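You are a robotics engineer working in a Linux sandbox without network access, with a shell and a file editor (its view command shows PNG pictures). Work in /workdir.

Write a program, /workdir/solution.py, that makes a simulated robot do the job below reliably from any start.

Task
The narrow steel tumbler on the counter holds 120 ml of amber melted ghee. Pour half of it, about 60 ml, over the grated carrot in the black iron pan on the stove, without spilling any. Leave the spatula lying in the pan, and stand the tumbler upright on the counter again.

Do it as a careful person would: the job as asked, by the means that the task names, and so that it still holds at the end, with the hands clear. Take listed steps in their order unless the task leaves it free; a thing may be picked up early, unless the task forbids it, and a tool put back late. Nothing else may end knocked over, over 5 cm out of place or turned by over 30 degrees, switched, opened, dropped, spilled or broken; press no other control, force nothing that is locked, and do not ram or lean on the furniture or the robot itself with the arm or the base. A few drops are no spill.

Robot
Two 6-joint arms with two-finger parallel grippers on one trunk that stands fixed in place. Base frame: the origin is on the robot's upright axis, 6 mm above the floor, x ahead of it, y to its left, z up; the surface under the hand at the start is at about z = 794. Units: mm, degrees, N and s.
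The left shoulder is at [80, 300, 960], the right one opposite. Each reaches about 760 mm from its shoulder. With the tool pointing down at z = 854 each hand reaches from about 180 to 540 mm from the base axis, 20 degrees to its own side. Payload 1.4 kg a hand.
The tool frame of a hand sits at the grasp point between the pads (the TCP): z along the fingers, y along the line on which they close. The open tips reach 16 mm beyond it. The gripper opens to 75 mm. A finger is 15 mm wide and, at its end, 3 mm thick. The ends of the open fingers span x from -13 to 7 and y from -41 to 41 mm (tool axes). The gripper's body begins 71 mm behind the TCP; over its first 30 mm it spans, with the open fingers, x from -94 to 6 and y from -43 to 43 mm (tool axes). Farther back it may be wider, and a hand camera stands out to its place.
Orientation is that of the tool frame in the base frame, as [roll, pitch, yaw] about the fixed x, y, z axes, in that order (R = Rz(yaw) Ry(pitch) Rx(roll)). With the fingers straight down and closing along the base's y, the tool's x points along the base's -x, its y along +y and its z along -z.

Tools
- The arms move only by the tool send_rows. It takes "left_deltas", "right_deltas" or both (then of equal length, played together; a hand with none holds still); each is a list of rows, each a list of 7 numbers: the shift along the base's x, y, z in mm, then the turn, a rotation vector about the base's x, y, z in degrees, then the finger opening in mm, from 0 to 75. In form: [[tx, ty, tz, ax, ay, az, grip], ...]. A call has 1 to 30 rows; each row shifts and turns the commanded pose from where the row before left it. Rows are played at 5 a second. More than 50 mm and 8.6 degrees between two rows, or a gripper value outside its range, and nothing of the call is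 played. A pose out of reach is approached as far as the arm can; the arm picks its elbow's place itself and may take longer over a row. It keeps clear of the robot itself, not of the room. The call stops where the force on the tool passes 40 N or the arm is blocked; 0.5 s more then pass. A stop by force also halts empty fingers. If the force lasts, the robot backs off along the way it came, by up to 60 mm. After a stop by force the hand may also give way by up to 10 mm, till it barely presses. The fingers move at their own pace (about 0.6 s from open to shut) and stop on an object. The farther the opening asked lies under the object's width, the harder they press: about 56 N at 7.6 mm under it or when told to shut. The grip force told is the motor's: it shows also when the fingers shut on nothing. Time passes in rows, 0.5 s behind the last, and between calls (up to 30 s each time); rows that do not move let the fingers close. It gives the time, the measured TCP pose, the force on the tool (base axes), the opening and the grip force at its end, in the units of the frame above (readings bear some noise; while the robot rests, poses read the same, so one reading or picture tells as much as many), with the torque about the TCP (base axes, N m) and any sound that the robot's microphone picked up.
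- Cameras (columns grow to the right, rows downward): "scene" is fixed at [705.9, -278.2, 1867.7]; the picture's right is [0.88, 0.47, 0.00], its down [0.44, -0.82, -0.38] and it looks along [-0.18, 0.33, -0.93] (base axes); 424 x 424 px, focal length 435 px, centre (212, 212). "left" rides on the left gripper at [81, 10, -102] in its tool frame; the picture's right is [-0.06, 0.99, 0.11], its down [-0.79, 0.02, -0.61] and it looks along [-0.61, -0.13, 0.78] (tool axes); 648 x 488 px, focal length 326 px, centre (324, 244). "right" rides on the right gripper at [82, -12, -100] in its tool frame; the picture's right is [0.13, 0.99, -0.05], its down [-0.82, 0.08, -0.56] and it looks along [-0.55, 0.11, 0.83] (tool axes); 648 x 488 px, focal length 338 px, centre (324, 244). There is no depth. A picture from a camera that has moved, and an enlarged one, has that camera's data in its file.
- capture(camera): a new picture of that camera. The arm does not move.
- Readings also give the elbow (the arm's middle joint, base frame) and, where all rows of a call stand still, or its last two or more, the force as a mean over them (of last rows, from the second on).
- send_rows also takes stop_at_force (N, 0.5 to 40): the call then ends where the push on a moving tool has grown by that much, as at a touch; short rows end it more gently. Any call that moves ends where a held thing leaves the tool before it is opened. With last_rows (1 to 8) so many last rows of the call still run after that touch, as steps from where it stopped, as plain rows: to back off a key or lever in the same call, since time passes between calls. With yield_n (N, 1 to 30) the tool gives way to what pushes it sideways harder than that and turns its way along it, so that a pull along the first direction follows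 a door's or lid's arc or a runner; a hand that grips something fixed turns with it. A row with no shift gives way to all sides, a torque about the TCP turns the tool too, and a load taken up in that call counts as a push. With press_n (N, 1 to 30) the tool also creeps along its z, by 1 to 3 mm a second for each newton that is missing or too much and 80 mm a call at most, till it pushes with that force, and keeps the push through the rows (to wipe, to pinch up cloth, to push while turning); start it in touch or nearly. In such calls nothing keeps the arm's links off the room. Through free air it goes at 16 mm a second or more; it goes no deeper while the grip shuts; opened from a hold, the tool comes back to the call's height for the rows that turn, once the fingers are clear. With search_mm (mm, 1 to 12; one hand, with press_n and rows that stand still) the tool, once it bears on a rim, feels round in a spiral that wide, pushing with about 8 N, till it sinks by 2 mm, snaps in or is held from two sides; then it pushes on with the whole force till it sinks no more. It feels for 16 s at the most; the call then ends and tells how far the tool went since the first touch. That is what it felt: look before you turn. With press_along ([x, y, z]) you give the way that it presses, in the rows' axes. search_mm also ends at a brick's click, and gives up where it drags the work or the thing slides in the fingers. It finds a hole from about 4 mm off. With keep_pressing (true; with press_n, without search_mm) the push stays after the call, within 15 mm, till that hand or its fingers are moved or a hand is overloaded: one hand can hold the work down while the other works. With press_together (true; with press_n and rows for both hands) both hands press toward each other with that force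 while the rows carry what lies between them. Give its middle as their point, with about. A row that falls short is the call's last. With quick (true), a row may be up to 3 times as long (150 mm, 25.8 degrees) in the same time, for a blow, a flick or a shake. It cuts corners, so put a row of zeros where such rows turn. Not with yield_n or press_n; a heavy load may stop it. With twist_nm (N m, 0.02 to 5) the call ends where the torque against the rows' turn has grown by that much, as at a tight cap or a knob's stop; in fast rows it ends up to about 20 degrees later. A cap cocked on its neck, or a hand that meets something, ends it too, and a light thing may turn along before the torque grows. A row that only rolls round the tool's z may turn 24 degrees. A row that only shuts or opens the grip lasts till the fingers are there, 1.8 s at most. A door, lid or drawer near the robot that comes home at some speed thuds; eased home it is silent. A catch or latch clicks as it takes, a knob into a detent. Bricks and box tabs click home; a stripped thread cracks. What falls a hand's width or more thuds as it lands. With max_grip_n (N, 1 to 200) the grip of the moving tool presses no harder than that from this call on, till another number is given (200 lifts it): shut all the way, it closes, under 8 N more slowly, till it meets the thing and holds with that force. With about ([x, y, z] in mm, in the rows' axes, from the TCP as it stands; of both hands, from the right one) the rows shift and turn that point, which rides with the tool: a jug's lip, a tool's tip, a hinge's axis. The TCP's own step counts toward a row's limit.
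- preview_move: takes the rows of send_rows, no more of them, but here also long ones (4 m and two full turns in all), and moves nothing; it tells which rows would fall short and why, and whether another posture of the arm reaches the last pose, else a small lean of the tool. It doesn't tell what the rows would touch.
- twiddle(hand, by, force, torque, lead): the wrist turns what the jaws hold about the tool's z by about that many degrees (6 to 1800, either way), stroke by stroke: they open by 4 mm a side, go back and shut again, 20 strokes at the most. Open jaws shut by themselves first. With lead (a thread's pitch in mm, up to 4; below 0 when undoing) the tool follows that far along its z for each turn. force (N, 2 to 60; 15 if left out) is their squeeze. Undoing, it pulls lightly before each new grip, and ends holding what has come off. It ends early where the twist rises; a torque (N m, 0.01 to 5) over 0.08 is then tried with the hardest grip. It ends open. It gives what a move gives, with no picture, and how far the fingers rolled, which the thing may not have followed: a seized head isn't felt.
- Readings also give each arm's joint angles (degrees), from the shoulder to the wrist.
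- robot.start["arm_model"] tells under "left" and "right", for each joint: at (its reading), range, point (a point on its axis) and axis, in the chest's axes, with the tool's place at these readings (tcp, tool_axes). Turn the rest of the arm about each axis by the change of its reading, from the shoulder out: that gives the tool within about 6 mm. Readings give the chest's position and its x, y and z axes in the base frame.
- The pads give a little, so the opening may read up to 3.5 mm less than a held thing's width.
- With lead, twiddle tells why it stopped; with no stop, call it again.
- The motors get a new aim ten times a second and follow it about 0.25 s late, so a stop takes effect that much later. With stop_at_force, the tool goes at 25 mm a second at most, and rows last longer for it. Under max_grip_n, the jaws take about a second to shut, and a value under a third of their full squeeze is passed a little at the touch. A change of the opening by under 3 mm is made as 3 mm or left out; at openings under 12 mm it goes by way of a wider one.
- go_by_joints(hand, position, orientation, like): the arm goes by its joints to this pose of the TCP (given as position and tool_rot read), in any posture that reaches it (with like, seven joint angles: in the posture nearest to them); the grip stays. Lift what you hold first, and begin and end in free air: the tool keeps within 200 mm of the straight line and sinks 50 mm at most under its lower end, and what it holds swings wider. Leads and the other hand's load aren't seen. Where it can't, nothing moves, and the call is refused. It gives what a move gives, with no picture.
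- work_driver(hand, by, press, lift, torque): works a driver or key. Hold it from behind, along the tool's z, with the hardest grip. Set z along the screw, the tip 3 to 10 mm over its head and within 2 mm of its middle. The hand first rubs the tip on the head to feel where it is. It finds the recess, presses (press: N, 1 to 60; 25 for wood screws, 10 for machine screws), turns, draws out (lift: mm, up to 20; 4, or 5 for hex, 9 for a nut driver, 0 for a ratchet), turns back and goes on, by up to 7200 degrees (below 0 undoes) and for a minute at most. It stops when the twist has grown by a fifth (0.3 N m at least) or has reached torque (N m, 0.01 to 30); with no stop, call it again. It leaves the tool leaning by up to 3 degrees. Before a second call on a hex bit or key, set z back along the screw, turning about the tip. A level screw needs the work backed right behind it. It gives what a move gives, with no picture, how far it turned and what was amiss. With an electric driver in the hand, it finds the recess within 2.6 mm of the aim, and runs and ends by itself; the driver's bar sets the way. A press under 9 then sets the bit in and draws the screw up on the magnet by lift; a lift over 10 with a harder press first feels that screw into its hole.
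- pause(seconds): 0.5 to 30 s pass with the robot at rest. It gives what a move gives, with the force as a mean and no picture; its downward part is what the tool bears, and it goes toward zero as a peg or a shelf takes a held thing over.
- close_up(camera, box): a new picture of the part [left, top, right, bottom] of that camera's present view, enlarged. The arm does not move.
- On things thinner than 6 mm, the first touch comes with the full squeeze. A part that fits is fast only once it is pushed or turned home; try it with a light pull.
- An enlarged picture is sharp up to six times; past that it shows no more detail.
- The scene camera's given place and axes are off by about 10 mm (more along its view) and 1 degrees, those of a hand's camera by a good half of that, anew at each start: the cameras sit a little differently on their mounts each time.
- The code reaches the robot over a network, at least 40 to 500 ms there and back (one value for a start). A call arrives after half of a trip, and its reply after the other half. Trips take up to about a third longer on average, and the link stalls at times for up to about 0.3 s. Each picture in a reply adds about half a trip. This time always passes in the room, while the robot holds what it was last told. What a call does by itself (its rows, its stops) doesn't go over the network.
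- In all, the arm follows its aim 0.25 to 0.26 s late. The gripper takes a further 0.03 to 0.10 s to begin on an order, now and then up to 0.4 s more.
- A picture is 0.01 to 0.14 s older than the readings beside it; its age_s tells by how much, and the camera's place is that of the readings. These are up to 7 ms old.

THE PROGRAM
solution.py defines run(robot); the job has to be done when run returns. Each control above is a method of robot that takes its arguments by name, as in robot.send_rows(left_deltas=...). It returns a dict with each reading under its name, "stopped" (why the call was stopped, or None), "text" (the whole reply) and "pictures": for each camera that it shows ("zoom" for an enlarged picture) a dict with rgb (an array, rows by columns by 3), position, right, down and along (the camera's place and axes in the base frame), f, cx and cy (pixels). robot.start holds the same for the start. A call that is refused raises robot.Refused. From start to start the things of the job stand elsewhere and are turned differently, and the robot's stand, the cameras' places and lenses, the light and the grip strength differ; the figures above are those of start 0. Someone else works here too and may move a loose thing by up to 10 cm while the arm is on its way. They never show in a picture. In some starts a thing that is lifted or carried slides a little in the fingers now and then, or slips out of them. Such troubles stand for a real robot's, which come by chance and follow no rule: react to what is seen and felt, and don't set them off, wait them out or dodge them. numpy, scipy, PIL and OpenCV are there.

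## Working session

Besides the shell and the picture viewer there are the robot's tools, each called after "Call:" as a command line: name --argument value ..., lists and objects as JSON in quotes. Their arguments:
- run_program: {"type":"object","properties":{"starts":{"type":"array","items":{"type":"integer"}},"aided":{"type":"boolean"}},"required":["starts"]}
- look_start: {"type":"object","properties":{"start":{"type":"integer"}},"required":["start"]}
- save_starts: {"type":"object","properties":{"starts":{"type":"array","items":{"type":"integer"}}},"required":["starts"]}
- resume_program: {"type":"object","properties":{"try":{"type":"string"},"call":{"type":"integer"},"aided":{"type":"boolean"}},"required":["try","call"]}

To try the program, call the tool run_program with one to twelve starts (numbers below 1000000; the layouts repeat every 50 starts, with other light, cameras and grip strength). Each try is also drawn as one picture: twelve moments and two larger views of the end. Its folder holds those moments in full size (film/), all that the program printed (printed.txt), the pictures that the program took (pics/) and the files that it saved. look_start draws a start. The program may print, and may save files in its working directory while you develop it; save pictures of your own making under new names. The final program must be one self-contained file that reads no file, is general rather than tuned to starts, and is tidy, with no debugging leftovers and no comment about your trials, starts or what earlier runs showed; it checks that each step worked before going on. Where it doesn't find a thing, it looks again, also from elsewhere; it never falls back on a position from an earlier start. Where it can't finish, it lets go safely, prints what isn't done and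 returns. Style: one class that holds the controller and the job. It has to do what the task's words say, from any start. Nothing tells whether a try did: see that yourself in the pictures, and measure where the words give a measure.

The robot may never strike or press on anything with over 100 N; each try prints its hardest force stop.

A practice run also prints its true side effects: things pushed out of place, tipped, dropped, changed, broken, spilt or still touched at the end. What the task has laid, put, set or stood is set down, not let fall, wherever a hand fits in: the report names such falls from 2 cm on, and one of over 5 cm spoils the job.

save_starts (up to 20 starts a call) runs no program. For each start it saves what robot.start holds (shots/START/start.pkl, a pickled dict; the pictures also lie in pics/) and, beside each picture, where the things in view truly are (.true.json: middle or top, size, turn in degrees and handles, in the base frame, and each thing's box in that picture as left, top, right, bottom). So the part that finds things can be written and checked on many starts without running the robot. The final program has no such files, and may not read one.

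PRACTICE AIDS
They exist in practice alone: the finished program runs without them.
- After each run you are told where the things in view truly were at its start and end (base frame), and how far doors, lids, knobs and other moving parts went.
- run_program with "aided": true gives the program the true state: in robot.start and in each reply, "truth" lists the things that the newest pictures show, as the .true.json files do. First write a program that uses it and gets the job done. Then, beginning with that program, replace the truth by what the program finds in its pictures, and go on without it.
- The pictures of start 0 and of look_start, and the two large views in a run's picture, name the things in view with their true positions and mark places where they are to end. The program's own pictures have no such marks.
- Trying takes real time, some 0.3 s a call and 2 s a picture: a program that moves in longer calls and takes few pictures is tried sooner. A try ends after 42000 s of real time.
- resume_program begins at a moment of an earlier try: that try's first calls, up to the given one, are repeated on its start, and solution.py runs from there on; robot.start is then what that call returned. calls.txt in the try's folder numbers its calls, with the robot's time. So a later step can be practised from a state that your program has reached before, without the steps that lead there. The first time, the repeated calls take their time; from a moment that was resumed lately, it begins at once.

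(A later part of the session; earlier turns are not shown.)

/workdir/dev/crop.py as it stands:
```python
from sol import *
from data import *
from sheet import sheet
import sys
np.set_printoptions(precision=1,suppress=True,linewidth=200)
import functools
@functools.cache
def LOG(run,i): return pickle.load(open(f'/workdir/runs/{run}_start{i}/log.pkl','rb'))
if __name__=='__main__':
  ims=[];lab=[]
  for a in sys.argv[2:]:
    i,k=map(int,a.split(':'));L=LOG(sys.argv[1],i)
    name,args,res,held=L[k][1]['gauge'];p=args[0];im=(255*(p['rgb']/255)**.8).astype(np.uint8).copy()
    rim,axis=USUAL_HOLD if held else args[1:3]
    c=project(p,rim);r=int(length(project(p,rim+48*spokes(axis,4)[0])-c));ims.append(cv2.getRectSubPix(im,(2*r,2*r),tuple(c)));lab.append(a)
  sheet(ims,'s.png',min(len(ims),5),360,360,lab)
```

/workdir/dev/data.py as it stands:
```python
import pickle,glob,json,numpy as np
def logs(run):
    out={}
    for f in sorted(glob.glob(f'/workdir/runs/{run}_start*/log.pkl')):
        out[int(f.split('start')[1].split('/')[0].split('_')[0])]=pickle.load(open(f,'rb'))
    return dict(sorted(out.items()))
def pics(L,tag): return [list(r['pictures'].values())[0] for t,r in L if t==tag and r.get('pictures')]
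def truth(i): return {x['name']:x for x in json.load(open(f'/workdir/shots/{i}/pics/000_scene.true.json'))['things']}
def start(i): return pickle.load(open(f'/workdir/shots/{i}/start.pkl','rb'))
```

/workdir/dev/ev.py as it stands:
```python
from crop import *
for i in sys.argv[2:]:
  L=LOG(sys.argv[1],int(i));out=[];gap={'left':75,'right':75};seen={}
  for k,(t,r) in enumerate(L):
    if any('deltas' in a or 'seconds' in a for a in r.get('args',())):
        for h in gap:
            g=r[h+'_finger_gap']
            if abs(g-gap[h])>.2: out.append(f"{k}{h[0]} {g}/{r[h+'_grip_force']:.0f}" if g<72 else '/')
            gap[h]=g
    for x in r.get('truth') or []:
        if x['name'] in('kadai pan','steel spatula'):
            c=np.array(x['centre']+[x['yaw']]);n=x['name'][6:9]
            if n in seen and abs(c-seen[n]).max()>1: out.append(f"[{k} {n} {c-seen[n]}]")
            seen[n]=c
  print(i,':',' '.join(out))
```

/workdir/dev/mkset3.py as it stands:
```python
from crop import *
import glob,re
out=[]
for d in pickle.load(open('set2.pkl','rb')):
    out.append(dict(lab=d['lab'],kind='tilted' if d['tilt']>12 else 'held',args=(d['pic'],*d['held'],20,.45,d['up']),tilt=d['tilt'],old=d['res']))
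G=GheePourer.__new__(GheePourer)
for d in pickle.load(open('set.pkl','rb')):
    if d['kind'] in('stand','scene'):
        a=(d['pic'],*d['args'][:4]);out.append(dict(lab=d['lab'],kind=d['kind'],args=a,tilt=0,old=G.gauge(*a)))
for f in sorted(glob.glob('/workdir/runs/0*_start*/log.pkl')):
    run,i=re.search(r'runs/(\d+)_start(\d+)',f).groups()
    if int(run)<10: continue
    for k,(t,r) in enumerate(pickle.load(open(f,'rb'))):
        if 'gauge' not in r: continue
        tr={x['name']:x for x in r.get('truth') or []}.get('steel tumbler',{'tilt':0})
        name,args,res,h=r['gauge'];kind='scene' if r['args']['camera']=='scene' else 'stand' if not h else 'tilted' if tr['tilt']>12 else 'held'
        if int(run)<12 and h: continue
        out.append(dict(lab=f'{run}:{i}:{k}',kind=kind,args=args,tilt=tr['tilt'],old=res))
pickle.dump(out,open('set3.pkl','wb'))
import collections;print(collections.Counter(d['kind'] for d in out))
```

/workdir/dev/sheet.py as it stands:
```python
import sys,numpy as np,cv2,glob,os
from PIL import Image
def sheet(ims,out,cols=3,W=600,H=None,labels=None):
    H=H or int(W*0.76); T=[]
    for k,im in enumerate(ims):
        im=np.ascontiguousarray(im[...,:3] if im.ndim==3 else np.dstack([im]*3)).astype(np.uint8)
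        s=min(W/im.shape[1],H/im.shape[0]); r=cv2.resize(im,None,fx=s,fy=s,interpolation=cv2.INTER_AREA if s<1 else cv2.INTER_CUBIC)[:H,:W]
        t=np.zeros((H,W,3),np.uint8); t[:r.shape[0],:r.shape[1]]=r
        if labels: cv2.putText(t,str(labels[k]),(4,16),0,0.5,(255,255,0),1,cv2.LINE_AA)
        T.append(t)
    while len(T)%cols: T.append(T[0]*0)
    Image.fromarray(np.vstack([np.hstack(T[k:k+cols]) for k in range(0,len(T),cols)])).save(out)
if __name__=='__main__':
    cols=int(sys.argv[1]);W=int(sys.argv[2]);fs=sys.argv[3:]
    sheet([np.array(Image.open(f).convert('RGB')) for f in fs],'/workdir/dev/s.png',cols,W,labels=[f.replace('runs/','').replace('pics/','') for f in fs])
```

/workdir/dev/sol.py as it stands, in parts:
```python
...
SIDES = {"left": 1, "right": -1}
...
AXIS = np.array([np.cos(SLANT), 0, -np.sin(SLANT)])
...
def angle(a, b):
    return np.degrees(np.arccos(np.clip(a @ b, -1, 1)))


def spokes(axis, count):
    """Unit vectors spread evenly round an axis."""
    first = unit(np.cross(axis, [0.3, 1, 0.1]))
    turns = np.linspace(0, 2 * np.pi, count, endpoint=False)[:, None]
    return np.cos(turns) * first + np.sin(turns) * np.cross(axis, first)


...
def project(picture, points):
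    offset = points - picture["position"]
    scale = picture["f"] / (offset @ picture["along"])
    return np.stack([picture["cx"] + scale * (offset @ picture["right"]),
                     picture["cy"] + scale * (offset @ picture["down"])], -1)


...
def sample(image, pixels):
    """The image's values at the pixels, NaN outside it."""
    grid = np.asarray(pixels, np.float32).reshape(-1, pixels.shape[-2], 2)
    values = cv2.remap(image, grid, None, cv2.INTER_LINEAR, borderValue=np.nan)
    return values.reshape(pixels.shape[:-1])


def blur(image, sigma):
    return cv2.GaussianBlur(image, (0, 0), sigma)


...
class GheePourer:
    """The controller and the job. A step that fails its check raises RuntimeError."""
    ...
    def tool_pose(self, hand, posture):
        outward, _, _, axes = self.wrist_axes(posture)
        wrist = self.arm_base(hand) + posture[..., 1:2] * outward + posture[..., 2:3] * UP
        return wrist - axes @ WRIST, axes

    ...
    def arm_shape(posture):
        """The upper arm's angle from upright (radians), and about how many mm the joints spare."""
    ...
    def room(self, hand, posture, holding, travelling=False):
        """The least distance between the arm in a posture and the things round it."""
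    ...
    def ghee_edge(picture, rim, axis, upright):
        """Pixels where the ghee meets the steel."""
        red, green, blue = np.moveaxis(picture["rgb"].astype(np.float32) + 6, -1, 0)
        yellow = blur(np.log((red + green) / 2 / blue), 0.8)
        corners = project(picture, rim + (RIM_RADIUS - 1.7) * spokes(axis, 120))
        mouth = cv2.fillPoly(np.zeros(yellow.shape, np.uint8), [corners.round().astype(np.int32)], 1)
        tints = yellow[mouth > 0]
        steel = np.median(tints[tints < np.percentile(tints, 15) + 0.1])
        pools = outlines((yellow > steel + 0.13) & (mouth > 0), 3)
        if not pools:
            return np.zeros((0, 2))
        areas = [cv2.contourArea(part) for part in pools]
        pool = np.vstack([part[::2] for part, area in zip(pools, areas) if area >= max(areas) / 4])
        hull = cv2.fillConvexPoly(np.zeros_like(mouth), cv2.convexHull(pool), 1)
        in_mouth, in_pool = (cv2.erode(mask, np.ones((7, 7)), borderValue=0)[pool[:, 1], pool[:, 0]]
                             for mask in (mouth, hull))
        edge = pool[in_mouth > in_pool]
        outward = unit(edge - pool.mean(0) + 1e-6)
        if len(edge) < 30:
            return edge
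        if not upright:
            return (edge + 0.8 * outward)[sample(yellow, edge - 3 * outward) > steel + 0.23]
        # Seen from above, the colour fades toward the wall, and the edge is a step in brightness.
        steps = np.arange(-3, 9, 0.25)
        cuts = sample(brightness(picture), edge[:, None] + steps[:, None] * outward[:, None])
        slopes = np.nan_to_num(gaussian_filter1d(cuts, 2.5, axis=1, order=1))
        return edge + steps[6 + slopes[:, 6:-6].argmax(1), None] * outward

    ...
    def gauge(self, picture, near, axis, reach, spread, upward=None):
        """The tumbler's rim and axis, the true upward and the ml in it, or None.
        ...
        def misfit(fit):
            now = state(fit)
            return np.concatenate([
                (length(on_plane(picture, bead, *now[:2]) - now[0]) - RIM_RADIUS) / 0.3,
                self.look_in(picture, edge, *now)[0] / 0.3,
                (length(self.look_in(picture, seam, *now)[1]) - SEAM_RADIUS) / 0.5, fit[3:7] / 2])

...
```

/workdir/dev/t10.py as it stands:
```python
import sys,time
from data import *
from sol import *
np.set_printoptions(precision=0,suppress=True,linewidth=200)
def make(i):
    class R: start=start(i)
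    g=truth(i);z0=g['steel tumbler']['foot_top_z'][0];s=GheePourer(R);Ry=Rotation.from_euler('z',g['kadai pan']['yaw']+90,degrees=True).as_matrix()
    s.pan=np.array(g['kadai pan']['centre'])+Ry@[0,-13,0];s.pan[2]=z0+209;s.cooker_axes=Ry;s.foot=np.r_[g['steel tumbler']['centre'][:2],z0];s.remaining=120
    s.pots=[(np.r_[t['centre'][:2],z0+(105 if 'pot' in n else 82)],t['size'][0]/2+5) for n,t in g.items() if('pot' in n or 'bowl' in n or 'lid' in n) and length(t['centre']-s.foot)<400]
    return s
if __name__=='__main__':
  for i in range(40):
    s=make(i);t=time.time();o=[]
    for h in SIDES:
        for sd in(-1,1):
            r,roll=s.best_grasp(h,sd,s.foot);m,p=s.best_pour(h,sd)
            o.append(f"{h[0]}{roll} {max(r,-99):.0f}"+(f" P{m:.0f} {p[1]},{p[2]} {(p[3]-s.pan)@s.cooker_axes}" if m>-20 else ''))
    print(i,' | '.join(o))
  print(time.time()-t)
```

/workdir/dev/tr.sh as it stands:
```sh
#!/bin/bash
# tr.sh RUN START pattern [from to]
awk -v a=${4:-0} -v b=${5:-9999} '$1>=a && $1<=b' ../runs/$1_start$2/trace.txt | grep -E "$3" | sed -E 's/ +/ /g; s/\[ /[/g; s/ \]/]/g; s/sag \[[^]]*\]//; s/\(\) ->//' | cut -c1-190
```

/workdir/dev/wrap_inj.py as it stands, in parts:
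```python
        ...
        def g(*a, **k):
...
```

Call:
run_program --starts '[78,71,77,79,64,86,54]' --aided true

```text
start 78: the program ran to its end; ended at 186 s after 128 calls; force stops 0; side effects: none; picture: runs/013_start78/film.png
truly, at the start (base frame, mm): steel tumbler middle [359.0, -219.0, 843.0], turned -66.0 degrees; kadai pan middle [760.0, 73.0, 990.0], turned -88.0 degrees; teaspoon middle [366.0, -385.0, 801.0], turned 27.0 degrees; steel milk pot middle [582.0, -315.0, 845.0], turned -110.0 degrees; steel sugar bowl middle [458.0, -472.0, 812.0], turned -134.0 degrees; left burner knob middle [551.0, 479.0, 849.0], turned to 0.0 degrees (shut 0.0, open 180.0); ghee canister lid middle [578.0, -480.0, 864.0], turned -109.0 degrees; ghee canister middle [578.0, -480.0, 831.0], turned -109.0 degrees; steel cashew bowl middle [403.0, -589.0, 812.0], turned -88.0 degrees; right burner knob middle [565.0, 54.0, 849.0], turned to 0.0 degrees (shut 0.0, open 180.0); cardamom canister lid middle [568.0, -589.0, 844.0], turned -88.0 degrees; cardamom canister middle [568.0, -589.0, 821.0], turned -88.0 degrees; gas stove middle [740.0, 281.0, 842.0], turned -88.0 degrees; steel raisin bowl middle [386.0, -685.0, 812.0], turned -88.0 degrees; drip ring middle [747.0, 486.0, 887.0], turned -88.0 degrees; pan support middle [747.0, 486.0, 900.0], turned -88.0 degrees
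truly, at the end (base frame, mm): steel tumbler middle [336.0, -105.0, 843.0], turned -33.0 degrees; kadai pan middle [761.0, 74.0, 990.0], turned -88.0 degrees; teaspoon middle [366.0, -385.0, 801.0], turned 27.0 degrees; steel sugar bowl middle [458.0, -472.0, 812.0], turned -134.0 degrees; steel cashew bowl middle [403.0, -589.0, 812.0], turned -88.0 degrees; left burner knob middle [551.0, 479.0, 849.0], turned to 0.0 degrees (shut 0.0, open 180.0); ghee canister lid middle [578.0, -480.0, 864.0], turned -109.0 degrees; steel raisin bowl middle [386.0, -685.0, 812.0], turned -88.0 degrees; ghee canister middle [578.0, -480.0, 831.0], turned -109.0 degrees; cardamom canister lid middle [568.0, -589.0, 844.0], turned -88.0 degrees; steel milk pot middle [582.0, -315.0, 845.0], turned -110.0 degrees; cardamom canister middle [568.0, -589.0, 821.0], turned -88.0 degrees; dish cloth middle [362.0, 784.0, 795.0], its own corners [[201.0, 938.0, 795.0], [209.0, 635.0, 796.0], [513.0, 637.0, 795.0], [505.0, 939.0, 796.0]], 100% lying open; steel serving bowl middle [538.0, -740.0, 827.0], turned -88.0 degrees
truly, parts that move: left burner knob turns from 0 (shut) to 180 (open) degrees: 0 at the start, 0 to 0 on the way, 0 at the end; right burner knob turns from 0 (shut) to 180 (open) degrees: 0 at the start, 0 to 0 on the way, 0 at the end
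Done: about 61 of 119 ml are poured, and the tumbler stands.

start 71: the program ran to its end; ended at 118 s after 85 calls; force stops 0; side effects: none; picture: runs/013_start71/film.png
truly, at the start (base frame, mm): steel tumbler middle [289.0, -99.0, 844.0], turned -159.0 degrees; kadai pan middle [775.0, 66.0, 991.0], turned -94.0 degrees; teaspoon middle [437.0, -345.0, 802.0], turned 28.0 degrees; steel milk pot middle [614.0, -289.0, 846.0], turned -104.0 degrees; steel sugar bowl middle [557.0, -472.0, 813.0], turned -128.0 degrees; steel cashew bowl middle [469.0, -565.0, 813.0], turned -94.0 degrees; left burner knob middle [608.0, 491.0, 850.0], turned to 0.0 degrees (shut 0.0, open 180.0); right burner knob middle [579.0, 66.0, 850.0], turned to 0.0 degrees (shut 0.0, open 180.0); ghee canister lid middle [670.0, -483.0, 865.0], turned -94.0 degrees; ghee canister middle [670.0, -483.0, 832.0], turned -94.0 degrees; steel raisin bowl middle [442.0, -658.0, 813.0], turned -94.0 degrees; cardamom canister lid middle [633.0, -581.0, 845.0], turned -94.0 degrees; cardamom canister middle [633.0, -581.0, 822.0], turned -94.0 degrees; gas stove middle [775.0, 275.0, 843.0], turned -94.0 degrees; steel spatula middle [614.0, 5.0, 1015.0], turned 7.0 degrees; drip ring middle [804.0, 478.0, 888.0], turned -94.0 degrees
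truly, at the end (base frame, mm): steel tumbler middle [311.0, -93.0, 844.0], turned -162.0 degrees; kadai pan middle [775.0, 66.0, 991.0], turned -94.0 degrees; teaspoon middle [437.0, -345.0, 802.0], turned 28.0 degrees; steel cashew bowl middle [469.0, -565.0, 813.0], turned -94.0 degrees; steel sugar bowl middle [557.0, -472.0, 813.0], turned -128.0 degrees; steel raisin bowl middle [442.0, -658.0, 813.0], turned -94.0 degrees; left burner knob middle [608.0, 491.0, 850.0], turned to 0.0 degrees (shut 0.0, open 180.0); steel milk pot middle [614.0, -289.0, 846.0], turned -104.0 degrees; ghee canister lid middle [670.0, -483.0, 865.0], turned -94.0 degrees; cardamom canister lid middle [633.0, -581.0, 845.0], turned -94.0 degrees; cardamom canister middle [633.0, -581.0, 822.0], turned -94.0 degrees; ghee canister middle [670.0, -483.0, 832.0], turned -94.0 degrees; steel serving bowl middle [588.0, -728.0, 827.0], turned -94.0 degrees
truly, parts that move: left burner knob turns from 0 (shut) to 180 (open) degrees: 0 at the start, 0 to 0 on the way, 0 at the end; right burner knob turns from 0 (shut) to 180 (open) degrees: 0 at the start, 0 to 0 on the way, 0 at the end
Done: about 60 of 118 ml are poured, and the tumbler stands.

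start 77: the program ran to its end; ended at 149 s after 110 calls; force stops 0; side effects: none; picture: runs/013_start77/film.png
truly, at the start (base frame, mm): steel tumbler middle [457.0, 81.0, 844.0], turned 129.0 degrees; kadai pan middle [764.0, 143.0, 990.0], turned -87.0 degrees; teaspoon middle [553.0, -253.0, 801.0], turned -75.0 degrees; right burner knob middle [569.0, 118.0, 849.0], turned to 0.0 degrees (shut 0.0, open 180.0); steel cashew bowl middle [598.0, -482.0, 812.0], turned -87.0 degrees; steel sugar bowl middle [664.0, -368.0, 812.0], turned -77.0 degrees; gas stove middle [737.0, 350.0, 842.0], turned -87.0 degrees; steel raisin bowl middle [584.0, -578.0, 812.0], turned -87.0 degrees; steel spatula middle [612.0, 62.0, 1014.0], turned 14.0 degrees; steel milk pot middle [773.0, -211.0, 846.0], turned -113.0 degrees; ghee canister lid middle [787.0, -375.0, 864.0], turned -87.0 degrees; ghee canister middle [787.0, -375.0, 832.0], turned -87.0 degrees; pan support middle [765.0, 130.0, 902.0], turned -87.0 degrees; cardamom canister lid middle [763.0, -477.0, 844.0], turned -87.0 degrees; cardamom canister middle [763.0, -477.0, 822.0], turned -87.0 degrees; drip ring middle [739.0, 555.0, 887.0], turned -87.0 degrees
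truly, at the end (base frame, mm): steel tumbler middle [440.0, 80.0, 844.0], turned 126.0 degrees; kadai pan middle [764.0, 144.0, 990.0], turned -87.0 degrees
truly, parts that move: right burner knob turns from 0 (shut) to 180 (open) degrees: 0 at the start, 0 to 0 on the way, 0 at the end; left burner knob turns from 0 (shut) to 180 (open) degrees: 0 at the start, 0 to 0 on the way, 0 at the end; top kitchen drawers kitchen drawer slides from 0 (shut) to 475 (open) mm: -0 at the start, -0 to -0 on the way, -0 at the end; second kitchen drawers kitchen drawer slides from 0 (shut) to 475 (open) mm: 0 at the start, 0 to 0 on the way, 0 at the end
Trouble: the pan with the spatula or the upright tumbler is not to be seen.
Done: about 57 of 119 ml are poured, and the tumbler stands.

start 79: the program ran to its end; ended at 139 s after 92 calls; force stops 0; side effects: none; picture: runs/013_start79/film.png
truly, at the start (base frame, mm): steel tumbler middle [408.0, -233.0, 856.0], turned 155.0 degrees; kadai pan middle [782.0, -151.0, 1002.0], turned -96.0 degrees; teaspoon middle [374.0, -486.0, 813.0], turned -33.0 degrees; left burner knob middle [630.0, 280.0, 861.0], turned to 0.0 degrees (shut 0.0, open 180.0); right burner knob middle [586.0, -144.0, 861.0], turned to 0.0 degrees (shut 0.0, open 180.0); dish cloth middle [483.0, 608.0, 807.0], its own corners [[345.0, 782.0, 807.0], [312.0, 481.0, 808.0], [613.0, 441.0, 807.0], [646.0, 742.0, 809.0]], 100% lying open; steel milk pot middle [577.0, -498.0, 858.0], turned -143.0 degrees; steel spatula middle [619.0, -206.0, 1027.0], turned 5.0 degrees; steel sugar bowl middle [401.0, -659.0, 825.0], turned -96.0 degrees; drip ring middle [824.0, 260.0, 900.0], turned -96.0 degrees; pan support middle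 [824.0, 260.0, 913.0], turned -96.0 degrees; burner head middle [824.0, 260.0, 913.0], turned -96.0 degrees
truly, at the end (base frame, mm): steel tumbler middle [392.0, -228.0, 856.0], turned 145.0 degrees; kadai pan middle [782.0, -150.0, 1002.0], turned -96.0 degrees; teaspoon middle [374.0, -486.0, 813.0], turned -33.0 degrees; steel sugar bowl middle [401.0, -659.0, 825.0], turned -96.0 degrees; dish cloth middle [483.0, 608.0, 807.0], its own corners [[345.0, 782.0, 807.0], [312.0, 481.0, 808.0], [613.0, 441.0, 807.0], [646.0, 742.0, 809.0]], 100% lying open; steel milk pot middle [577.0, -498.0, 858.0], turned -143.0 degrees; steel cashew bowl middle [365.0, -761.0, 825.0], turned -96.0 degrees; ghee canister lid middle [569.0, -687.0, 876.0], turned -96.0 degrees; left burner knob middle [630.0, 280.0, 861.0], turned to 0.0 degrees (shut 0.0, open 180.0); ghee canister middle [569.0, -687.0, 844.0], turned -96.0 degrees; steel spatula middle [620.0, -205.0, 1026.0], turned 4.0 degrees; cardamom canister lid middle [529.0, -783.0, 856.0], turned -96.0 degrees; right burner knob middle [586.0, -144.0, 861.0], turned to 0.0 degrees (shut 0.0, open 180.0); sugar canister lid middle [711.0, -620.0, 921.0], turned -127.0 degrees
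truly, parts that move: left burner knob turns from 0 (shut) to 180 (open) degrees: 0 at the start, 0 to 0 on the way, 0 at the end; right burner knob turns from 0 (shut) to 180 (open) degrees: 0 at the start, 0 to 0 on the way, 0 at the end
Trouble: the tumbler does not stand where it was.
Trouble: the tumbler with the ghee does not show in the hand.
Done: about 55 of 119 ml are poured, and the tumbler stands.

start 64: the program ran to its end; ended at 125 s after 76 calls; force stops 0; side effects: none; picture: runs/013_start64/film.png
truly, at the start (base frame, mm): steel tumbler middle [382.0, 287.0, 843.0], turned 31.0 degrees; kadai pan middle [801.0, 267.0, 990.0], turned -93.0 degrees; steel raisin bowl middle [545.0, -352.0, 812.0], turned -93.0 degrees; steel cashew bowl middle [570.0, -259.0, 812.0], turned -93.0 degrees; steel sugar bowl middle [633.0, -157.0, 812.0], turned -79.0 degrees; steel serving bowl middle [692.0, -420.0, 827.0], turned -93.0 degrees; cardamom canister lid middle [735.0, -272.0, 844.0], turned -93.0 degrees; cardamom canister middle [735.0, -272.0, 822.0], turned -93.0 degrees; teaspoon middle [610.0, -39.0, 801.0], turned -28.0 degrees; ghee canister lid middle [770.0, -174.0, 864.0], turned -93.0 degrees; ghee canister middle [770.0, -174.0, 832.0], turned -93.0 degrees; top kitchen drawers kitchen drawer middle [537.0, 461.0, 664.0], slid to 0.0 (shut 0.0, open 475.0); left burner knob middle [628.0, 690.0, 849.0], turned to 0.0 degrees (shut 0.0, open 180.0)
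truly, at the end (base frame, mm): steel tumbler middle [384.0, 287.0, 843.0], turned 32.0 degrees; kadai pan middle [802.0, 268.0, 990.0], turned -93.0 degrees; steel raisin bowl middle [545.0, -352.0, 812.0], turned -93.0 degrees; steel cashew bowl middle [570.0, -259.0, 812.0], turned -93.0 degrees; right burner knob middle [605.0, 264.0, 849.0], turned to 0.0 degrees (shut 0.0, open 180.0); steel serving bowl middle [692.0, -420.0, 827.0], turned -93.0 degrees; steel spatula middle [642.0, 205.0, 1014.0], turned 7.0 degrees; left burner knob middle [628.0, 690.0, 849.0], turned to 0.0 degrees (shut 0.0, open 180.0); serving spoon middle [618.0, -577.0, 805.0], turned -4.0 degrees
truly, parts that move: top kitchen drawers kitchen drawer slides from 0 (shut) to 475 (open) mm: 0 at the start, 0 to 0 on the way, 0 at the end; left burner knob turns from 0 (shut) to 180 (open) degrees: 0 at the start, 0 to 0 on the way, 0 at the end; right burner knob turns from 0 (shut) to 180 (open) degrees: 0 at the start, 0 to 0 on the way, 0 at the end
Done: about 57 of 120 ml are poured, and the tumbler stands.

start 86: the program ran to its end; ended at 194 s after 127 calls; force stops 0; side effects: none; picture: runs/013_start86/film.png
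truly, at the start (base frame, mm): steel tumbler middle [374.0, 2.0, 842.0], turned -22.0 degrees; kadai pan middle [764.0, -41.0, 988.0], turned -94.0 degrees; teaspoon middle [491.0, -344.0, 799.0], turned -49.0 degrees; left burner knob middle [600.0, 385.0, 847.0], turned to 0.0 degrees (shut 0.0, open 180.0); steel sugar bowl middle [590.0, -499.0, 810.0], turned -58.0 degrees; right burner knob middle [568.0, -40.0, 847.0], turned to 0.0 degrees (shut 0.0, open 180.0); steel cashew bowl middle [520.0, -596.0, 810.0], turned -94.0 degrees; steel spatula middle [603.0, -101.0, 1012.0], turned 7.0 degrees; steel milk pot middle [750.0, -337.0, 844.0], turned -47.0 degrees; ghee canister lid middle [721.0, -515.0, 862.0], turned -94.0 degrees; ghee canister middle [721.0, -515.0, 830.0], turned -94.0 degrees; gas stove middle [766.0, 168.0, 840.0], turned -94.0 degrees; steel raisin bowl middle [493.0, -689.0, 810.0], turned -94.0 degrees; drip ring middle [795.0, 370.0, 885.0], turned -94.0 degrees; pan support middle [795.0, 370.0, 899.0], turned -94.0 degrees; burner head middle [795.0, 370.0, 899.0], turned -94.0 degrees
truly, at the end (base frame, mm): steel tumbler middle [457.0, -8.0, 842.0], turned 10.0 degrees; kadai pan middle [765.0, -41.0, 988.0], turned -94.0 degrees; teaspoon middle [491.0, -344.0, 799.0], turned -49.0 degrees; steel cashew bowl middle [520.0, -596.0, 810.0], turned -94.0 degrees; left burner knob middle [600.0, 385.0, 847.0], turned to 0.0 degrees (shut 0.0, open 180.0); steel sugar bowl middle [590.0, -499.0, 810.0], turned -58.0 degrees; steel raisin bowl middle [493.0, -689.0, 810.0], turned -94.0 degrees; ghee canister lid middle [721.0, -515.0, 862.0], turned -94.0 degrees; cardamom canister lid middle [684.0, -613.0, 842.0],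 turned -94.0 degrees
truly, parts that move: left burner knob turns from 0 (shut) to 180 (open) degrees: 0 at the start, 0 to 0 on the way, 0 at the end; right burner knob turns from 0 (shut) to 180 (open) degrees: 0 at the start, 0 to 0 on the way, 0 at the end
Done: about 60 of 118 ml are poured, and the tumbler stands.

start 54: the program ran to its end; ended at 185 s after 133 calls; force stops 0; side effects: none; picture: runs/013_start54/film.png
truly, at the start (base frame, mm): steel tumbler middle [368.0, -170.0, 849.0], turned 81.0 degrees; kadai pan middle [732.0, 77.0, 995.0], turned -88.0 degrees; teaspoon middle [301.0, -381.0, 806.0], turned -12.0 degrees; steel milk pot middle [484.0, -278.0, 851.0], turned -110.0 degrees; steel sugar bowl middle [395.0, -479.0, 818.0], turned -90.0 degrees; left burner knob middle [522.0, 483.0, 854.0], turned to 0.0 degrees (shut 0.0, open 180.0); right burner knob middle [537.0, 57.0, 854.0], turned to 0.0 degrees (shut 0.0, open 180.0); ghee canister lid middle [521.0, -478.0, 869.0], turned -127.0 degrees; ghee canister middle [521.0, -478.0, 837.0], turned -127.0 degrees; steel cashew bowl middle [363.0, -587.0, 818.0], turned -88.0 degrees; gas stove middle [711.0, 285.0, 847.0], turned -88.0 degrees; cardamom canister lid middle [528.0, -586.0, 849.0], turned -88.0 degrees; cardamom canister middle [528.0, -586.0, 827.0], turned -88.0 degrees; drip ring middle [718.0, 489.0, 893.0], turned -88.0 degrees; pan support middle [718.0, 489.0, 906.0], turned -88.0 degrees; burner head middle [718.0, 489.0, 906.0], turned -88.0 degrees
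truly, at the end (base frame, mm): steel tumbler middle [440.0, 110.0, 849.0], turned -174.0 degrees; kadai pan middle [732.0, 77.0, 995.0], turned -88.0 degrees; teaspoon middle [301.0, -381.0, 806.0], turned -12.0 degrees; steel sugar bowl middle [395.0, -479.0, 818.0], turned -90.0 degrees; steel cashew bowl middle [363.0, -587.0, 818.0], turned -88.0 degrees; ghee canister lid middle [521.0, -478.0, 869.0], turned -127.0 degrees; left burner knob middle [522.0, 483.0, 854.0], turned to 0.0 degrees (shut 0.0, open 180.0); ghee canister middle [521.0, -478.0, 837.0], turned -127.0 degrees; steel milk pot middle [484.0, -278.0, 851.0], turned -110.0 degrees; cardamom canister lid middle [528.0, -586.0, 849.0], turned -88.0 degrees; steel raisin bowl middle [346.0, -682.0, 818.0], turned -88.0 degrees; cardamom canister middle [528.0, -586.0, 827.0], turned -88.0 degrees; steel serving bowl middle [498.0, -737.0, 832.0], turned -88.0 degrees; dish cloth middle [332.0, 787.0, 800.0], its own corners [[171.0, 940.0, 800.0], [180.0, 638.0, 801.0], [484.0, 640.0, 800.0], [475.0, 942.0, 802.0]], 100% lying open; burner head middle [718.0, 489.0, 906.0], turned -88.0 degrees; pan support middle [718.0, 489.0, 906.0], turned -88.0 degrees
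truly, parts that move: left burner knob turns from 0 (shut) to 180 (open) degrees: 0 at the start, 0 to 0 on the way, 0 at the end; right burner knob turns from 0 (shut) to 180 (open) degrees: 0 at the start, 0 to 0 on the way, 0 at the end
Done: about 62 of 119 ml are poured, and the tumbler stands.
```

```bash
cd /workdir/dev; python sm.py 013 78 71 77 79 64 86 54; python ev.py 013 78 71 77 79 64 86 54; ./tr.sh 013 77 '.' 0 34 | cut -c1-150; ./tr.sh 013 79 'gauge|find_ring|raised' 8 22
```

```text
78 : H25<-6,-0,34|1,1>119 H29<-4,-0,29|3,-0>119 (right 99 sh -10,1,-15) H33<-4,-0,28|4,-1>119 H70<-6,0,35|1,0>118 H74<-5,0,29|3,1>119 (left -115 sh -9,-1,-13) 121@29/27 P[4,-5,-38]46 m127 121@32/35 P[-1,-4,-34]43 m127 122@39/42 P[-1,-4,-34]37 m128 121@44/47 120@49/52 118@54/57 105@57/60 87@61/64 66@66/67 59@66/68 54@67/68 land -64,24 <-5,-0,32> H110<-5,-0,32|2,-0>58 rooms [(25, 89), (28, 91), (28, 95)] 

71 : H23<-7,1,35|1,-0>118 H27<-7,1,35|1,-0>118 (left -115 sh -9,15,-35) 119@25/24 P[-3,20,-37]37 m126 121@33/36 P[-3,20,-37]32 m125 122@40/43 P[-4,20,-36]29 m127 122@46/49 121@50/53 119@54/57 103@58/61 78@64/65 67@66/67 59@67/68 55@67/68 land -74,24 <-8,0,35> H65<-7,1,47|-2,1>58 rooms [(26, 45), (26, 49), (28, 43)] 

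77 : 16:NONE 18:NONE 18:NONE 23:NONE 23:NONE 25:NONE 25:NONE 28:!survey H51<-8,-0,36|0,-1>119 H55<-7,-0,36|0,-1>119 (left 115 sh 2,2,-26) 118@24/25 P[-8,12,-30]42 m149 117@33/36 P[2,14,-37]26 m149 116@40/42 P[4,10,-37]22 m149 113@47/48 124@50/51 115@54/55 109@56/58 89@62/63 73@66/67 67@67/68 53@66/68 land -49,29 <-9,-3,31> H92<-7,0,36|0,-1>62 rooms [(28, 73), (36, 71), (39, 69)] 

79 : 12:NONE 13:NONE 13:!see_standing (right -83 sh ) 13:!pick_up H35<-5,1,36|1,0>119 H39<-5,1,37|1,0>119 (right 111 sh 12,-12,1) 120@32/27 P[13,-19,16]44 m97 119@39/34 P[13,-19,17]38 m95 120@38/41 P[12,-20,18]28 m104 121@45/48 119@49/52 113@54/56 102@58/60 79@63/64 64:NONE 65:NONE 66:NONE 66:!see_held land -94,6 <-6,0,40> 66:!let_run H74<-5,1,42|-0,0>64 rooms [(24, 57), (25, 55), (26, 53)] 

64 : H19<-7,0,36|0,-0>120 H23<-7,0,36|0,-0>120 (left -67 sh 21,-24,-11) 120@27/25 P[25,-25,-21]27 m146 119@31/34 P[25,-25,-22]23 m146 119@39/41 P[25,-25,-22]17 m146 118@45/47 117@49/51 116@53/56 105@57/59 85@62/63 68@65/67 61@66/67 58@66/67 land -52,23 <-7,0,36> H59<-7,0,36|0,-0>63 rooms [(24, 42), (30, 36), (31, 40)] 

86 : H23<-7,1,34|1,-0>118 H27<-8,1,35|1,1>118 (left -115 sh 17,7,-6) H31<-8,0,35|0,1>119 H70<-6,0,40|0,1>120 H74<-5,1,40|0,1>120 (right -83 sh 8,20,-2) 124@26/26 P[37,7,6]41 m106 121@34/38 P[34,3,9]35 m92 120@39/42 P[37,2,7]26 m89 118@46/49 119@50/53 115@54/57 96@61/61 78@64/65 63@66/68 56@67/69 land -82,16 <-7,4,40> H110<-7,0,50|-1,-0>58 rooms [(14, 94), (18, 92), (20, 96)] 

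54 : H23<-8,-0,38|-0,-0>119 H27<-8,0,39|-0,0>119 (right -63 sh 4,-1,-1) H31<0,-0,23|5,-0>118 H68<-6,0,35|1,2>119 H72<-6,0,34|1,1>120 (left 115 sh -6,-15,20) 108@25/27 P[-4,-7,31]44 m149 117@34/36 P[-3,-7,31]26 m149 117@42/44 P[-3,-7,31]17 m149 119@40/51 110@42/58 88@62/63 77@63/64 61@65/67 60@65/67 100:NONE 101:NONE 46@71/69 land -20,58 <-3,-1,37> H111<-6,0,45|-2,0>56 rooms [(25, 26), (26, 93), (30, 87)] 

78 : 23r 63.0/31 26r 63.4/32 39r 63.0/30 / 68l 61.6/27 72l 62.6/24 87l 62.3/31 /
71 : 21l 62.7/28 22l 63.0/21 29l 62.4/18 51l 62.1/17 57l 61.8/14 62l 60.8/10 63l 60.5/28 64l 59.5/19 74l 58.9/17 /
77 : 49l 61.5/28 /
79 : 33r 62.9/28 40r 62.5/18 41r 61.9/14 42r 61.4/12 46r 61.0/29 72r 60.4/25 /
64 : 17l 62.9/28 /
86 : 21l 62.1/26 24l 61.8/23 / 68r 61.8/28 80r 61.2/23 100r 61.0/23 107r 59.9/10 109r 59.1/26 /
54 : 21r 62.1/27 24r 61.8/26 28r 64.0/29 30r 63.7/27 / 66l 63.2/28 75l 62.1/22 103l 61.3/11 104l 61.0/27 107l 59.9/27 /
1 t1 move(left [-0.4 360.3 1131.7 85.2 0.3 0.4] 35) -> err [-0.1 -0.9 -5.3] 
2 t4 move(left [30. 250. 1200. 60. 0. 0.] 35) -> err [1. -0.3 6.2] 
3 t5 move(right [0.4 361.2 1130.5 84.8 0.4 -0.3] 35) -> err [-1.2 0.3 -5.4] 
4 t7 move(right [-30. 250. 1200. 60. 0. 0.] 35) -> err [1.5 -0.3 7.4] 
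6 t7 find_ring ([763.4 140.9 1019.8] 0.2587649) 
6 t7 find_pan(pic) -> True 
7 t9 move(left [45. 250. 1200. 60. 0. 0.] 35) -> err [-1.3 0.6 2.6] 
8 t10 move(right [-45. 250. 1200. 60. 0. 0.] 35) -> err [1.1 1.7 -2.] 
10 t10 find_ring ([763.4 140.9 1019.8] 0.25893584) 
10 t10 find_pan(pic) -> True 
11 t13 move(left [65. 250. 1200. 60. 0. 0.] 35) -> err [0.2 -1.5 1.4] 
12 t14 move(right [-65. 250. 1200. 60. 0. 0.] 35) -> err [0. -1.7 -0.8] 
14 t14 find_ring ([763.4 140.9 1019.8] 0.25908875) 
14 t14 find_pan(pic) -> True 
15 t18 move(left [20. 200. 1230. 78. 0. 0.] 35) -> err [0.7 3.3 -4.8] 
16 t18 gauge 
17 t20 move(left [-10. 200. 1230. 78. 0. 0.] 35) -> err [-1. -2.4 1.9] 
18 t20 gauge 
18 t20 gauge 
19 t23 move(left [-35. 200. 1230. 78. 0. 0.] 35) -> err [-1.6 2.5 -0.4] 
21 t28 move(left [65. 250. 1200. 60. 0. 0.] 35) -> err [3.4 -1.3 3.7] 
22 t31 move(right [-20. 200. 1230. 78. 0. 0.] 35) -> err [-2.1 -0.5 -0.3] 
23 t31 gauge 
23 t31 gauge 
24 t34 move(right [10. 200. 1230. 78. 0. 0.] 35) -> err [-1.4 0.9 1.6] 
25 t34 gauge 
25 t34 gauge 
26 t36 move(right [35. 200. 1230. 78. 0. 0.] 35) -> err [1.9 -0.2 0.9] 
28 t42 move(right [-65. 250. 1200. 60. 0. 0.] 35) -> err [0.2 0.8 3.1] 
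28 t42 search_counter False 
28 t42 survey raised pan [763.4 140.9 1019.8] foot None pots ()
30 t42 find_ring ([760.3 140.9 1027.4] 0.2521816) 
30 t42 find_pan(pic) -> True 
31 t42 gauge ([967.3 90.9 -317.4] u[40.5 -0.3 -40.6] 112.45) tilt 0.0 true 0
31 t42 survey pan [760.3 140.9 1027.4] foot [459.6 90.9 811.4] pots ()
31 t42 best_pour(left -1) -> (135.44 (-1 78 -20 [698.6 167.2 1117.4])) 
31 t42 best_pour(left 1) -> (142.49 (1 85 -20 [717.9 178.4 1117.4])) 
31 t42 best_pour(right -1) -> (-inf None) 
31 t42 best_pour(right 1) -> (-inf None) 
32 t46 move(left [37.9 263.8 1170.9 62.3 9.7 25.] 35) -> err [1. -1.2 1.]  room 146
33 t49 move(left [-7.2 286.8 1124.6 66.9 24.4 65.7] 35) -> err [1. 1.9 0.7]  room 161
34 t52 move(left [-57. 320.3 1058.8 72.6 42.2 115.] 35) -> err [0.3 -1. -4.]  room 75
34 t52 travel(left [-57. 320.3 1058.8 72.6 42.2 115.]) -> 
11 t18 find_ring ([395.6 -149. 907.6] 0.053034704) 
12 t18 gauge 
13 t18 gauge 
13 t18 see_standing(55) -> raised stand [416.5 -137.1 803.5] shift [0. 0. 0.] lean [0. 0. 0.] gap 75.0
13 t18 pick_up(right -83) -> raised 
18 t30 find_ring ([768.9 -151.7 1013.1] 0.37622213) 
19 t30 gauge ([917. -222.1 -356.3] u[41.2 0.1 -39.8] 118.16) tilt 0.0 true 0
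```

```bash
cd /workdir/dev; ./tr.sh 013 54 gauge 86 103; python dg.py 013:79:62 013:79:64 013:54:90 013:54:92 013:54:100 013:54:102; cp s.png s2.png; python - <<'E'
from crop import *
L=LOG('013',77);ims=[]
for k in (16,18,23,25):
    name,args,res,held=L[k][1]['gauge'];p=args[0];im=p['rgb'].copy()
    for u,v in project(p,args[1]+36*spokes(args[2],40)): cv2.circle(im,(int(u),int(v)),2,(255,0,0),-1)
    ims.append(cv2.resize(im,(465,350),interpolation=cv2.INTER_AREA))
cv2.imwrite('s.png',np.vstack([cv2.imread('s2.png'),np.hstack(ims)[...,::-1]]))
E
```

```text
88 t121 gauge ([-4. 1.1 35.3] u[0.4 4.2 57.1] 118.84) tilt 39.7 true 51 land [-38.9 63.7]
90 t125 gauge ([-4.3 1.5 36.9] u[0. 5.1 57.1] 109.99) tilt 41.6 true 58 land [-22.4 59.8]
92 t127 gauge ([-3.9 0.4 35.6] u[1.6 2. 57.2] 87.69) tilt 61.5 true 63 land [-17.4 55.8]
94 t129 gauge ([-3.9 0.8 36.2] u[1.4 1.8 57.3] 76.86) tilt 62.9 true 64 land [-16.6 55.9]
96 t131 gauge ([-4. 0.7 36.1] u[2. 0.8 57.3] 61.34) tilt 65.3 true 67 land [-19. 57.8]
98 t132 gauge ([-4. 0.7 35.7] u[1.4 1.7 57.3] 59.94) tilt 64.7 true 67 land [-19.5 56.3]
100 t134 gauge 
101 t134 gauge 
102 t134 gauge ([-3.4 -1. 37.2] u[4.6 -6.9 56.7] 46.24) tilt 71.3 true 69 land [-20. 57.9]
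```

View /workdir/dev/s.png

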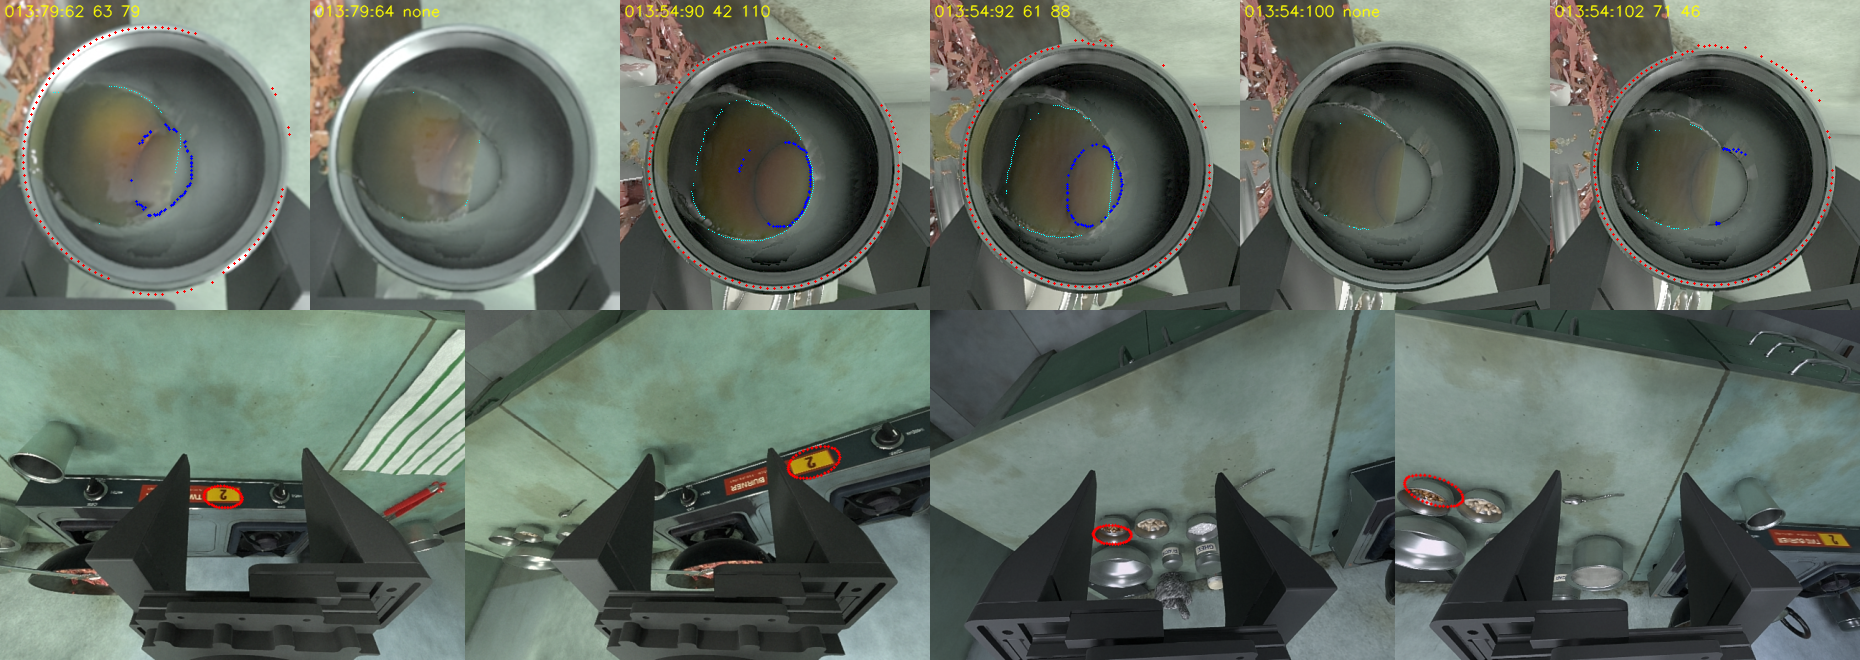

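```bash
cd /workdir/dev; cp sol.py sol_v3.py; python mkset3.py; cat > t34.py <<'E'
# gauge variants on tilted pictures; expected ml: full before the onset, the next upright reading for the last one
from crop import *
from multiprocessing import Pool
import types
A=[d for d in pickle.load(open('set3.pkl','rb')) if d['kind'] in('tilted','held')];D=[]
for j,d in enumerate(A):
    if d['kind']=='held': cur=d['old'][3];continue
    n=A[j+1] if j+1<len(A) else d
    d['exp']=('pre',cur) if d['tilt']<53 and cur>110 else ('end',n['old'][3]) if n['kind']=='held' and d['tilt']>64 else None
    if d['tilt']>45 and (d['exp'] or d['tilt']>56 and d['lab']>'010'): D.append(d)
src=open('sol.py').read()
def mod(reps):
    s=src
    for a,b in reps: assert s.count(a)==1,a;s=s.replace(a,b)
    m=types.ModuleType('m');exec(s,m.__dict__);return m.GheePourer.__new__(m.GheePourer)
def f(j): return G.gauge(*D[j]['args'])
def test(name,*reps):
    global G
    G=mod(reps)
    with Pool(2) as p: R=p.map(f,range(len(D)))
    t=np.array([angle(g[1],g[2])-d['tilt'] for d,g in zip(D,R) if g])
    e={k:np.array([g[3]-d['exp'][1] for d,g in zip(D,R) if g and d['exp'] and d['exp'][0]==k]) for k in('pre','end')}
    st=lambda v:f"{v.mean():.1f}±{v.std():.1f}[{v.min():.0f},{v.max():.0f}]"
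    print(name,len(D),'none',[d['lab'] for d,g in zip(D,R) if not g],'tilt',st(t),'pre',st(e['pre']),'end',st(e['end']),flush=True)
E
cat > t35.py <<'E'
from t34 import *
F="[sample(yellow, edge - 3 * outward) > steel + 0.23]"
step=lambda k,b=1:(F,f"[sample(blur(yellow,{b}), edge - 4 * outward) - sample(blur(yellow,{b}), edge + 4 * outward) > {k}]")
prior=lambda n:("fit[3:7] / 2])",f"fit[3:5] / 2, np.repeat(fit[5:7] / 6, {n})])")
nohull=("edge = pool[in_mouth > in_pool]","edge = pool[in_mouth > in_pool * upright]")
test('base')
test('step.1',step(.1))
test('step.1 nohull',step(.1),nohull)
test('step.1 prior20',step(.1),prior(20))
test('step.14 prior20',step(.14),prior(20))
test('step.1 prior60',step(.1),prior(60))
test('thr.09 step.1 prior20',step(.1),prior(20),("steel + 0.13","steel + 0.09"))
E
time OMP_NUM_THREADS=1 python t35.py 2>&1 | tail -12
```

```text
Counter({'stand': 387, 'tilted': 321, 'held': 161, 'scene': 100})
base 150 none ['013:54:100', '013:54:101', '013:79:64', '013:79:65', '013:79:66'] tilt -1.9±1.7[-16,2] pre -0.3±2.3[-6,4] end -4.4±2.3[-10,-0]
step.1 150 none ['013:54:88', '013:54:100', '013:54:101', '013:54:102'] tilt -2.1±2.0[-16,-0] pre -0.3±2.4[-6,4] end -4.1±1.8[-8,-0]
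step.1 nohull 150 none ['010:12:45', '013:54:88', '013:54:100', '013:54:101', '013:54:102'] tilt -2.0±1.6[-16,-0] pre -0.4±2.6[-7,4] end -4.6±2.6[-13,-1]
step.1 prior20 150 none ['013:54:88'] tilt -2.0±1.6[-16,-0] pre -0.3±2.4[-6,4] end -4.2±1.9[-8,-0]
step.14 prior20 150 none [] tilt -1.8±1.6[-16,5] pre -0.4±2.4[-7,4] end -4.5±2.4[-10,-0]
step.1 prior60 150 none [] tilt -1.8±0.8[-5,-0] pre -0.4±2.3[-6,4] end -4.3±2.2[-10,0]
thr.09 step.1 prior20 150 none [] tilt -2.0±1.4[-16,-0] pre 1.5±2.2[-4,5] end -2.3±2.1[-6,3]
real	4m56.839s
user	9m36.514s
sys	0m5.403s
```

```bash
cd /workdir/dev; sed -i '/^test/d' t35.py; cat >> t35.py <<'E'
thr=lambda k:("steel + 0.13",f"steel + {k}")
test('thr.09 step.1 prior60',step(.1),prior(60),thr(.09))
test('thr.09 step.12 prior100',step(.12),prior(100),thr(.09))
test('thr.09 step.1 b.1 prior100',step(.1,.1),prior(100),thr(.09))
test('thr.07 step.1 prior100',step(.1),prior(100),thr(.07))
test('thr.09 step.1 prior100 nohull',step(.1),prior(100),thr(.09),nohull)
E
time OMP_NUM_THREADS=1 python t35.py 2>&1 | tail -12; python - <<'E'
from t10 import *
for i in (27,1,5):
  s=make(i)
  for hand,side in SIDES.items():
    for b in (20,-15,-48):
        p=np.array([side*b,340,1230,72,-side*42,-side*115.]);pl,ax=s.tool_pose(hand,p)
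        path=np.linspace(s.parked[hand]+[35*side,0,0,0,0,0],p,20)
        print(i,hand,b,pl+ax@[81,10,-102],100*ax@AXIS,s.arm_shape(path)[1].min().round(),s.room(hand,path,False).min().round())
E
```

```text
thr.09 step.1 prior60 150 none [] tilt -1.9±0.8[-4,-0] pre 1.5±2.2[-4,5] end -2.3±2.1[-6,2]
thr.09 step.12 prior100 150 none [] tilt -1.9±0.8[-4,-0] pre 1.5±2.2[-5,5] end -2.1±2.1[-6,3]
thr.09 step.1 b.1 prior100 150 none [] tilt -1.9±0.8[-4,-0] pre 1.5±2.2[-5,5] end -2.2±2.1[-5,3]
thr.07 step.1 prior100 150 none [] tilt -2.0±0.9[-5,-0] pre 2.8±2.1[-3,7] end -1.0±2.4[-5,5]
thr.09 step.1 prior100 nohull 150 none [] tilt -1.9±0.8[-4,-0] pre 1.4±2.2[-5,5] end -2.3±2.2[-6,3]
27 left 20 [ 454.  305. 1273.] [ -1.  -1. 100.] 20.0 154.0
27 left -15 [ 386.   78. 1273.] [ -1.  -0. 100.] 20.0 89.0
27 left -48 [ 212.  -64. 1273.] [ -1.   1. 100.] 20.0 92.0
27 right 20 [ 470. -317. 1273.] [ -1.   1. 100.] 20.0 170.0
27 right -15 [ 406.  -79. 1273.] [ -1.   0. 100.] 20.0 115.0
27 right -48 [ 229.   74. 1273.] [ -1.  -1. 100.] 20.0 114.0
1 left 20 [ 454.  305. 1273.] [ -1.  -1. 100.] 20.0 170.0
1 left -15 [ 386.   78. 1273.] [ -1.  -0. 100.] 20.0 168.0
1 left -48 [ 212.  -64. 1273.] [ -1.   1. 100.] 20.0 140.0
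1 right 20 [ 470. -317. 1273.] [ -1.   1. 100.] 20.0 170.0
1 right -15 [ 406.  -79. 1273.] [ -1.   0. 100.] 20.0 71.0
1 right -48 [ 229.   74. 1273.] [ -1.  -1. 100.] 20.0 55.0
5 left 20 [ 454.  305. 1273.] [ -1.  -1. 100.] 20.0 170.0
5 left -15 [ 386.   78. 1273.] [ -1.  -0. 100.] 20.0 170.0
5 left -48 [ 212.  -64. 1273.] [ -1.   1. 100.] 20.0 170.0
5 right 20 [ 470. -317. 1273.] [ -1.   1. 100.] 20.0 74.0
5 right -15 [ 406.  -79. 1273.] [ -1.   0. 100.] 20.0 94.0
5 right -48 [ 229.   74. 1273.] [ -1.  -1. 100.] 20.0 101.0
real	3m11.855s
user	6m13.603s
sys	0m3.408s
```

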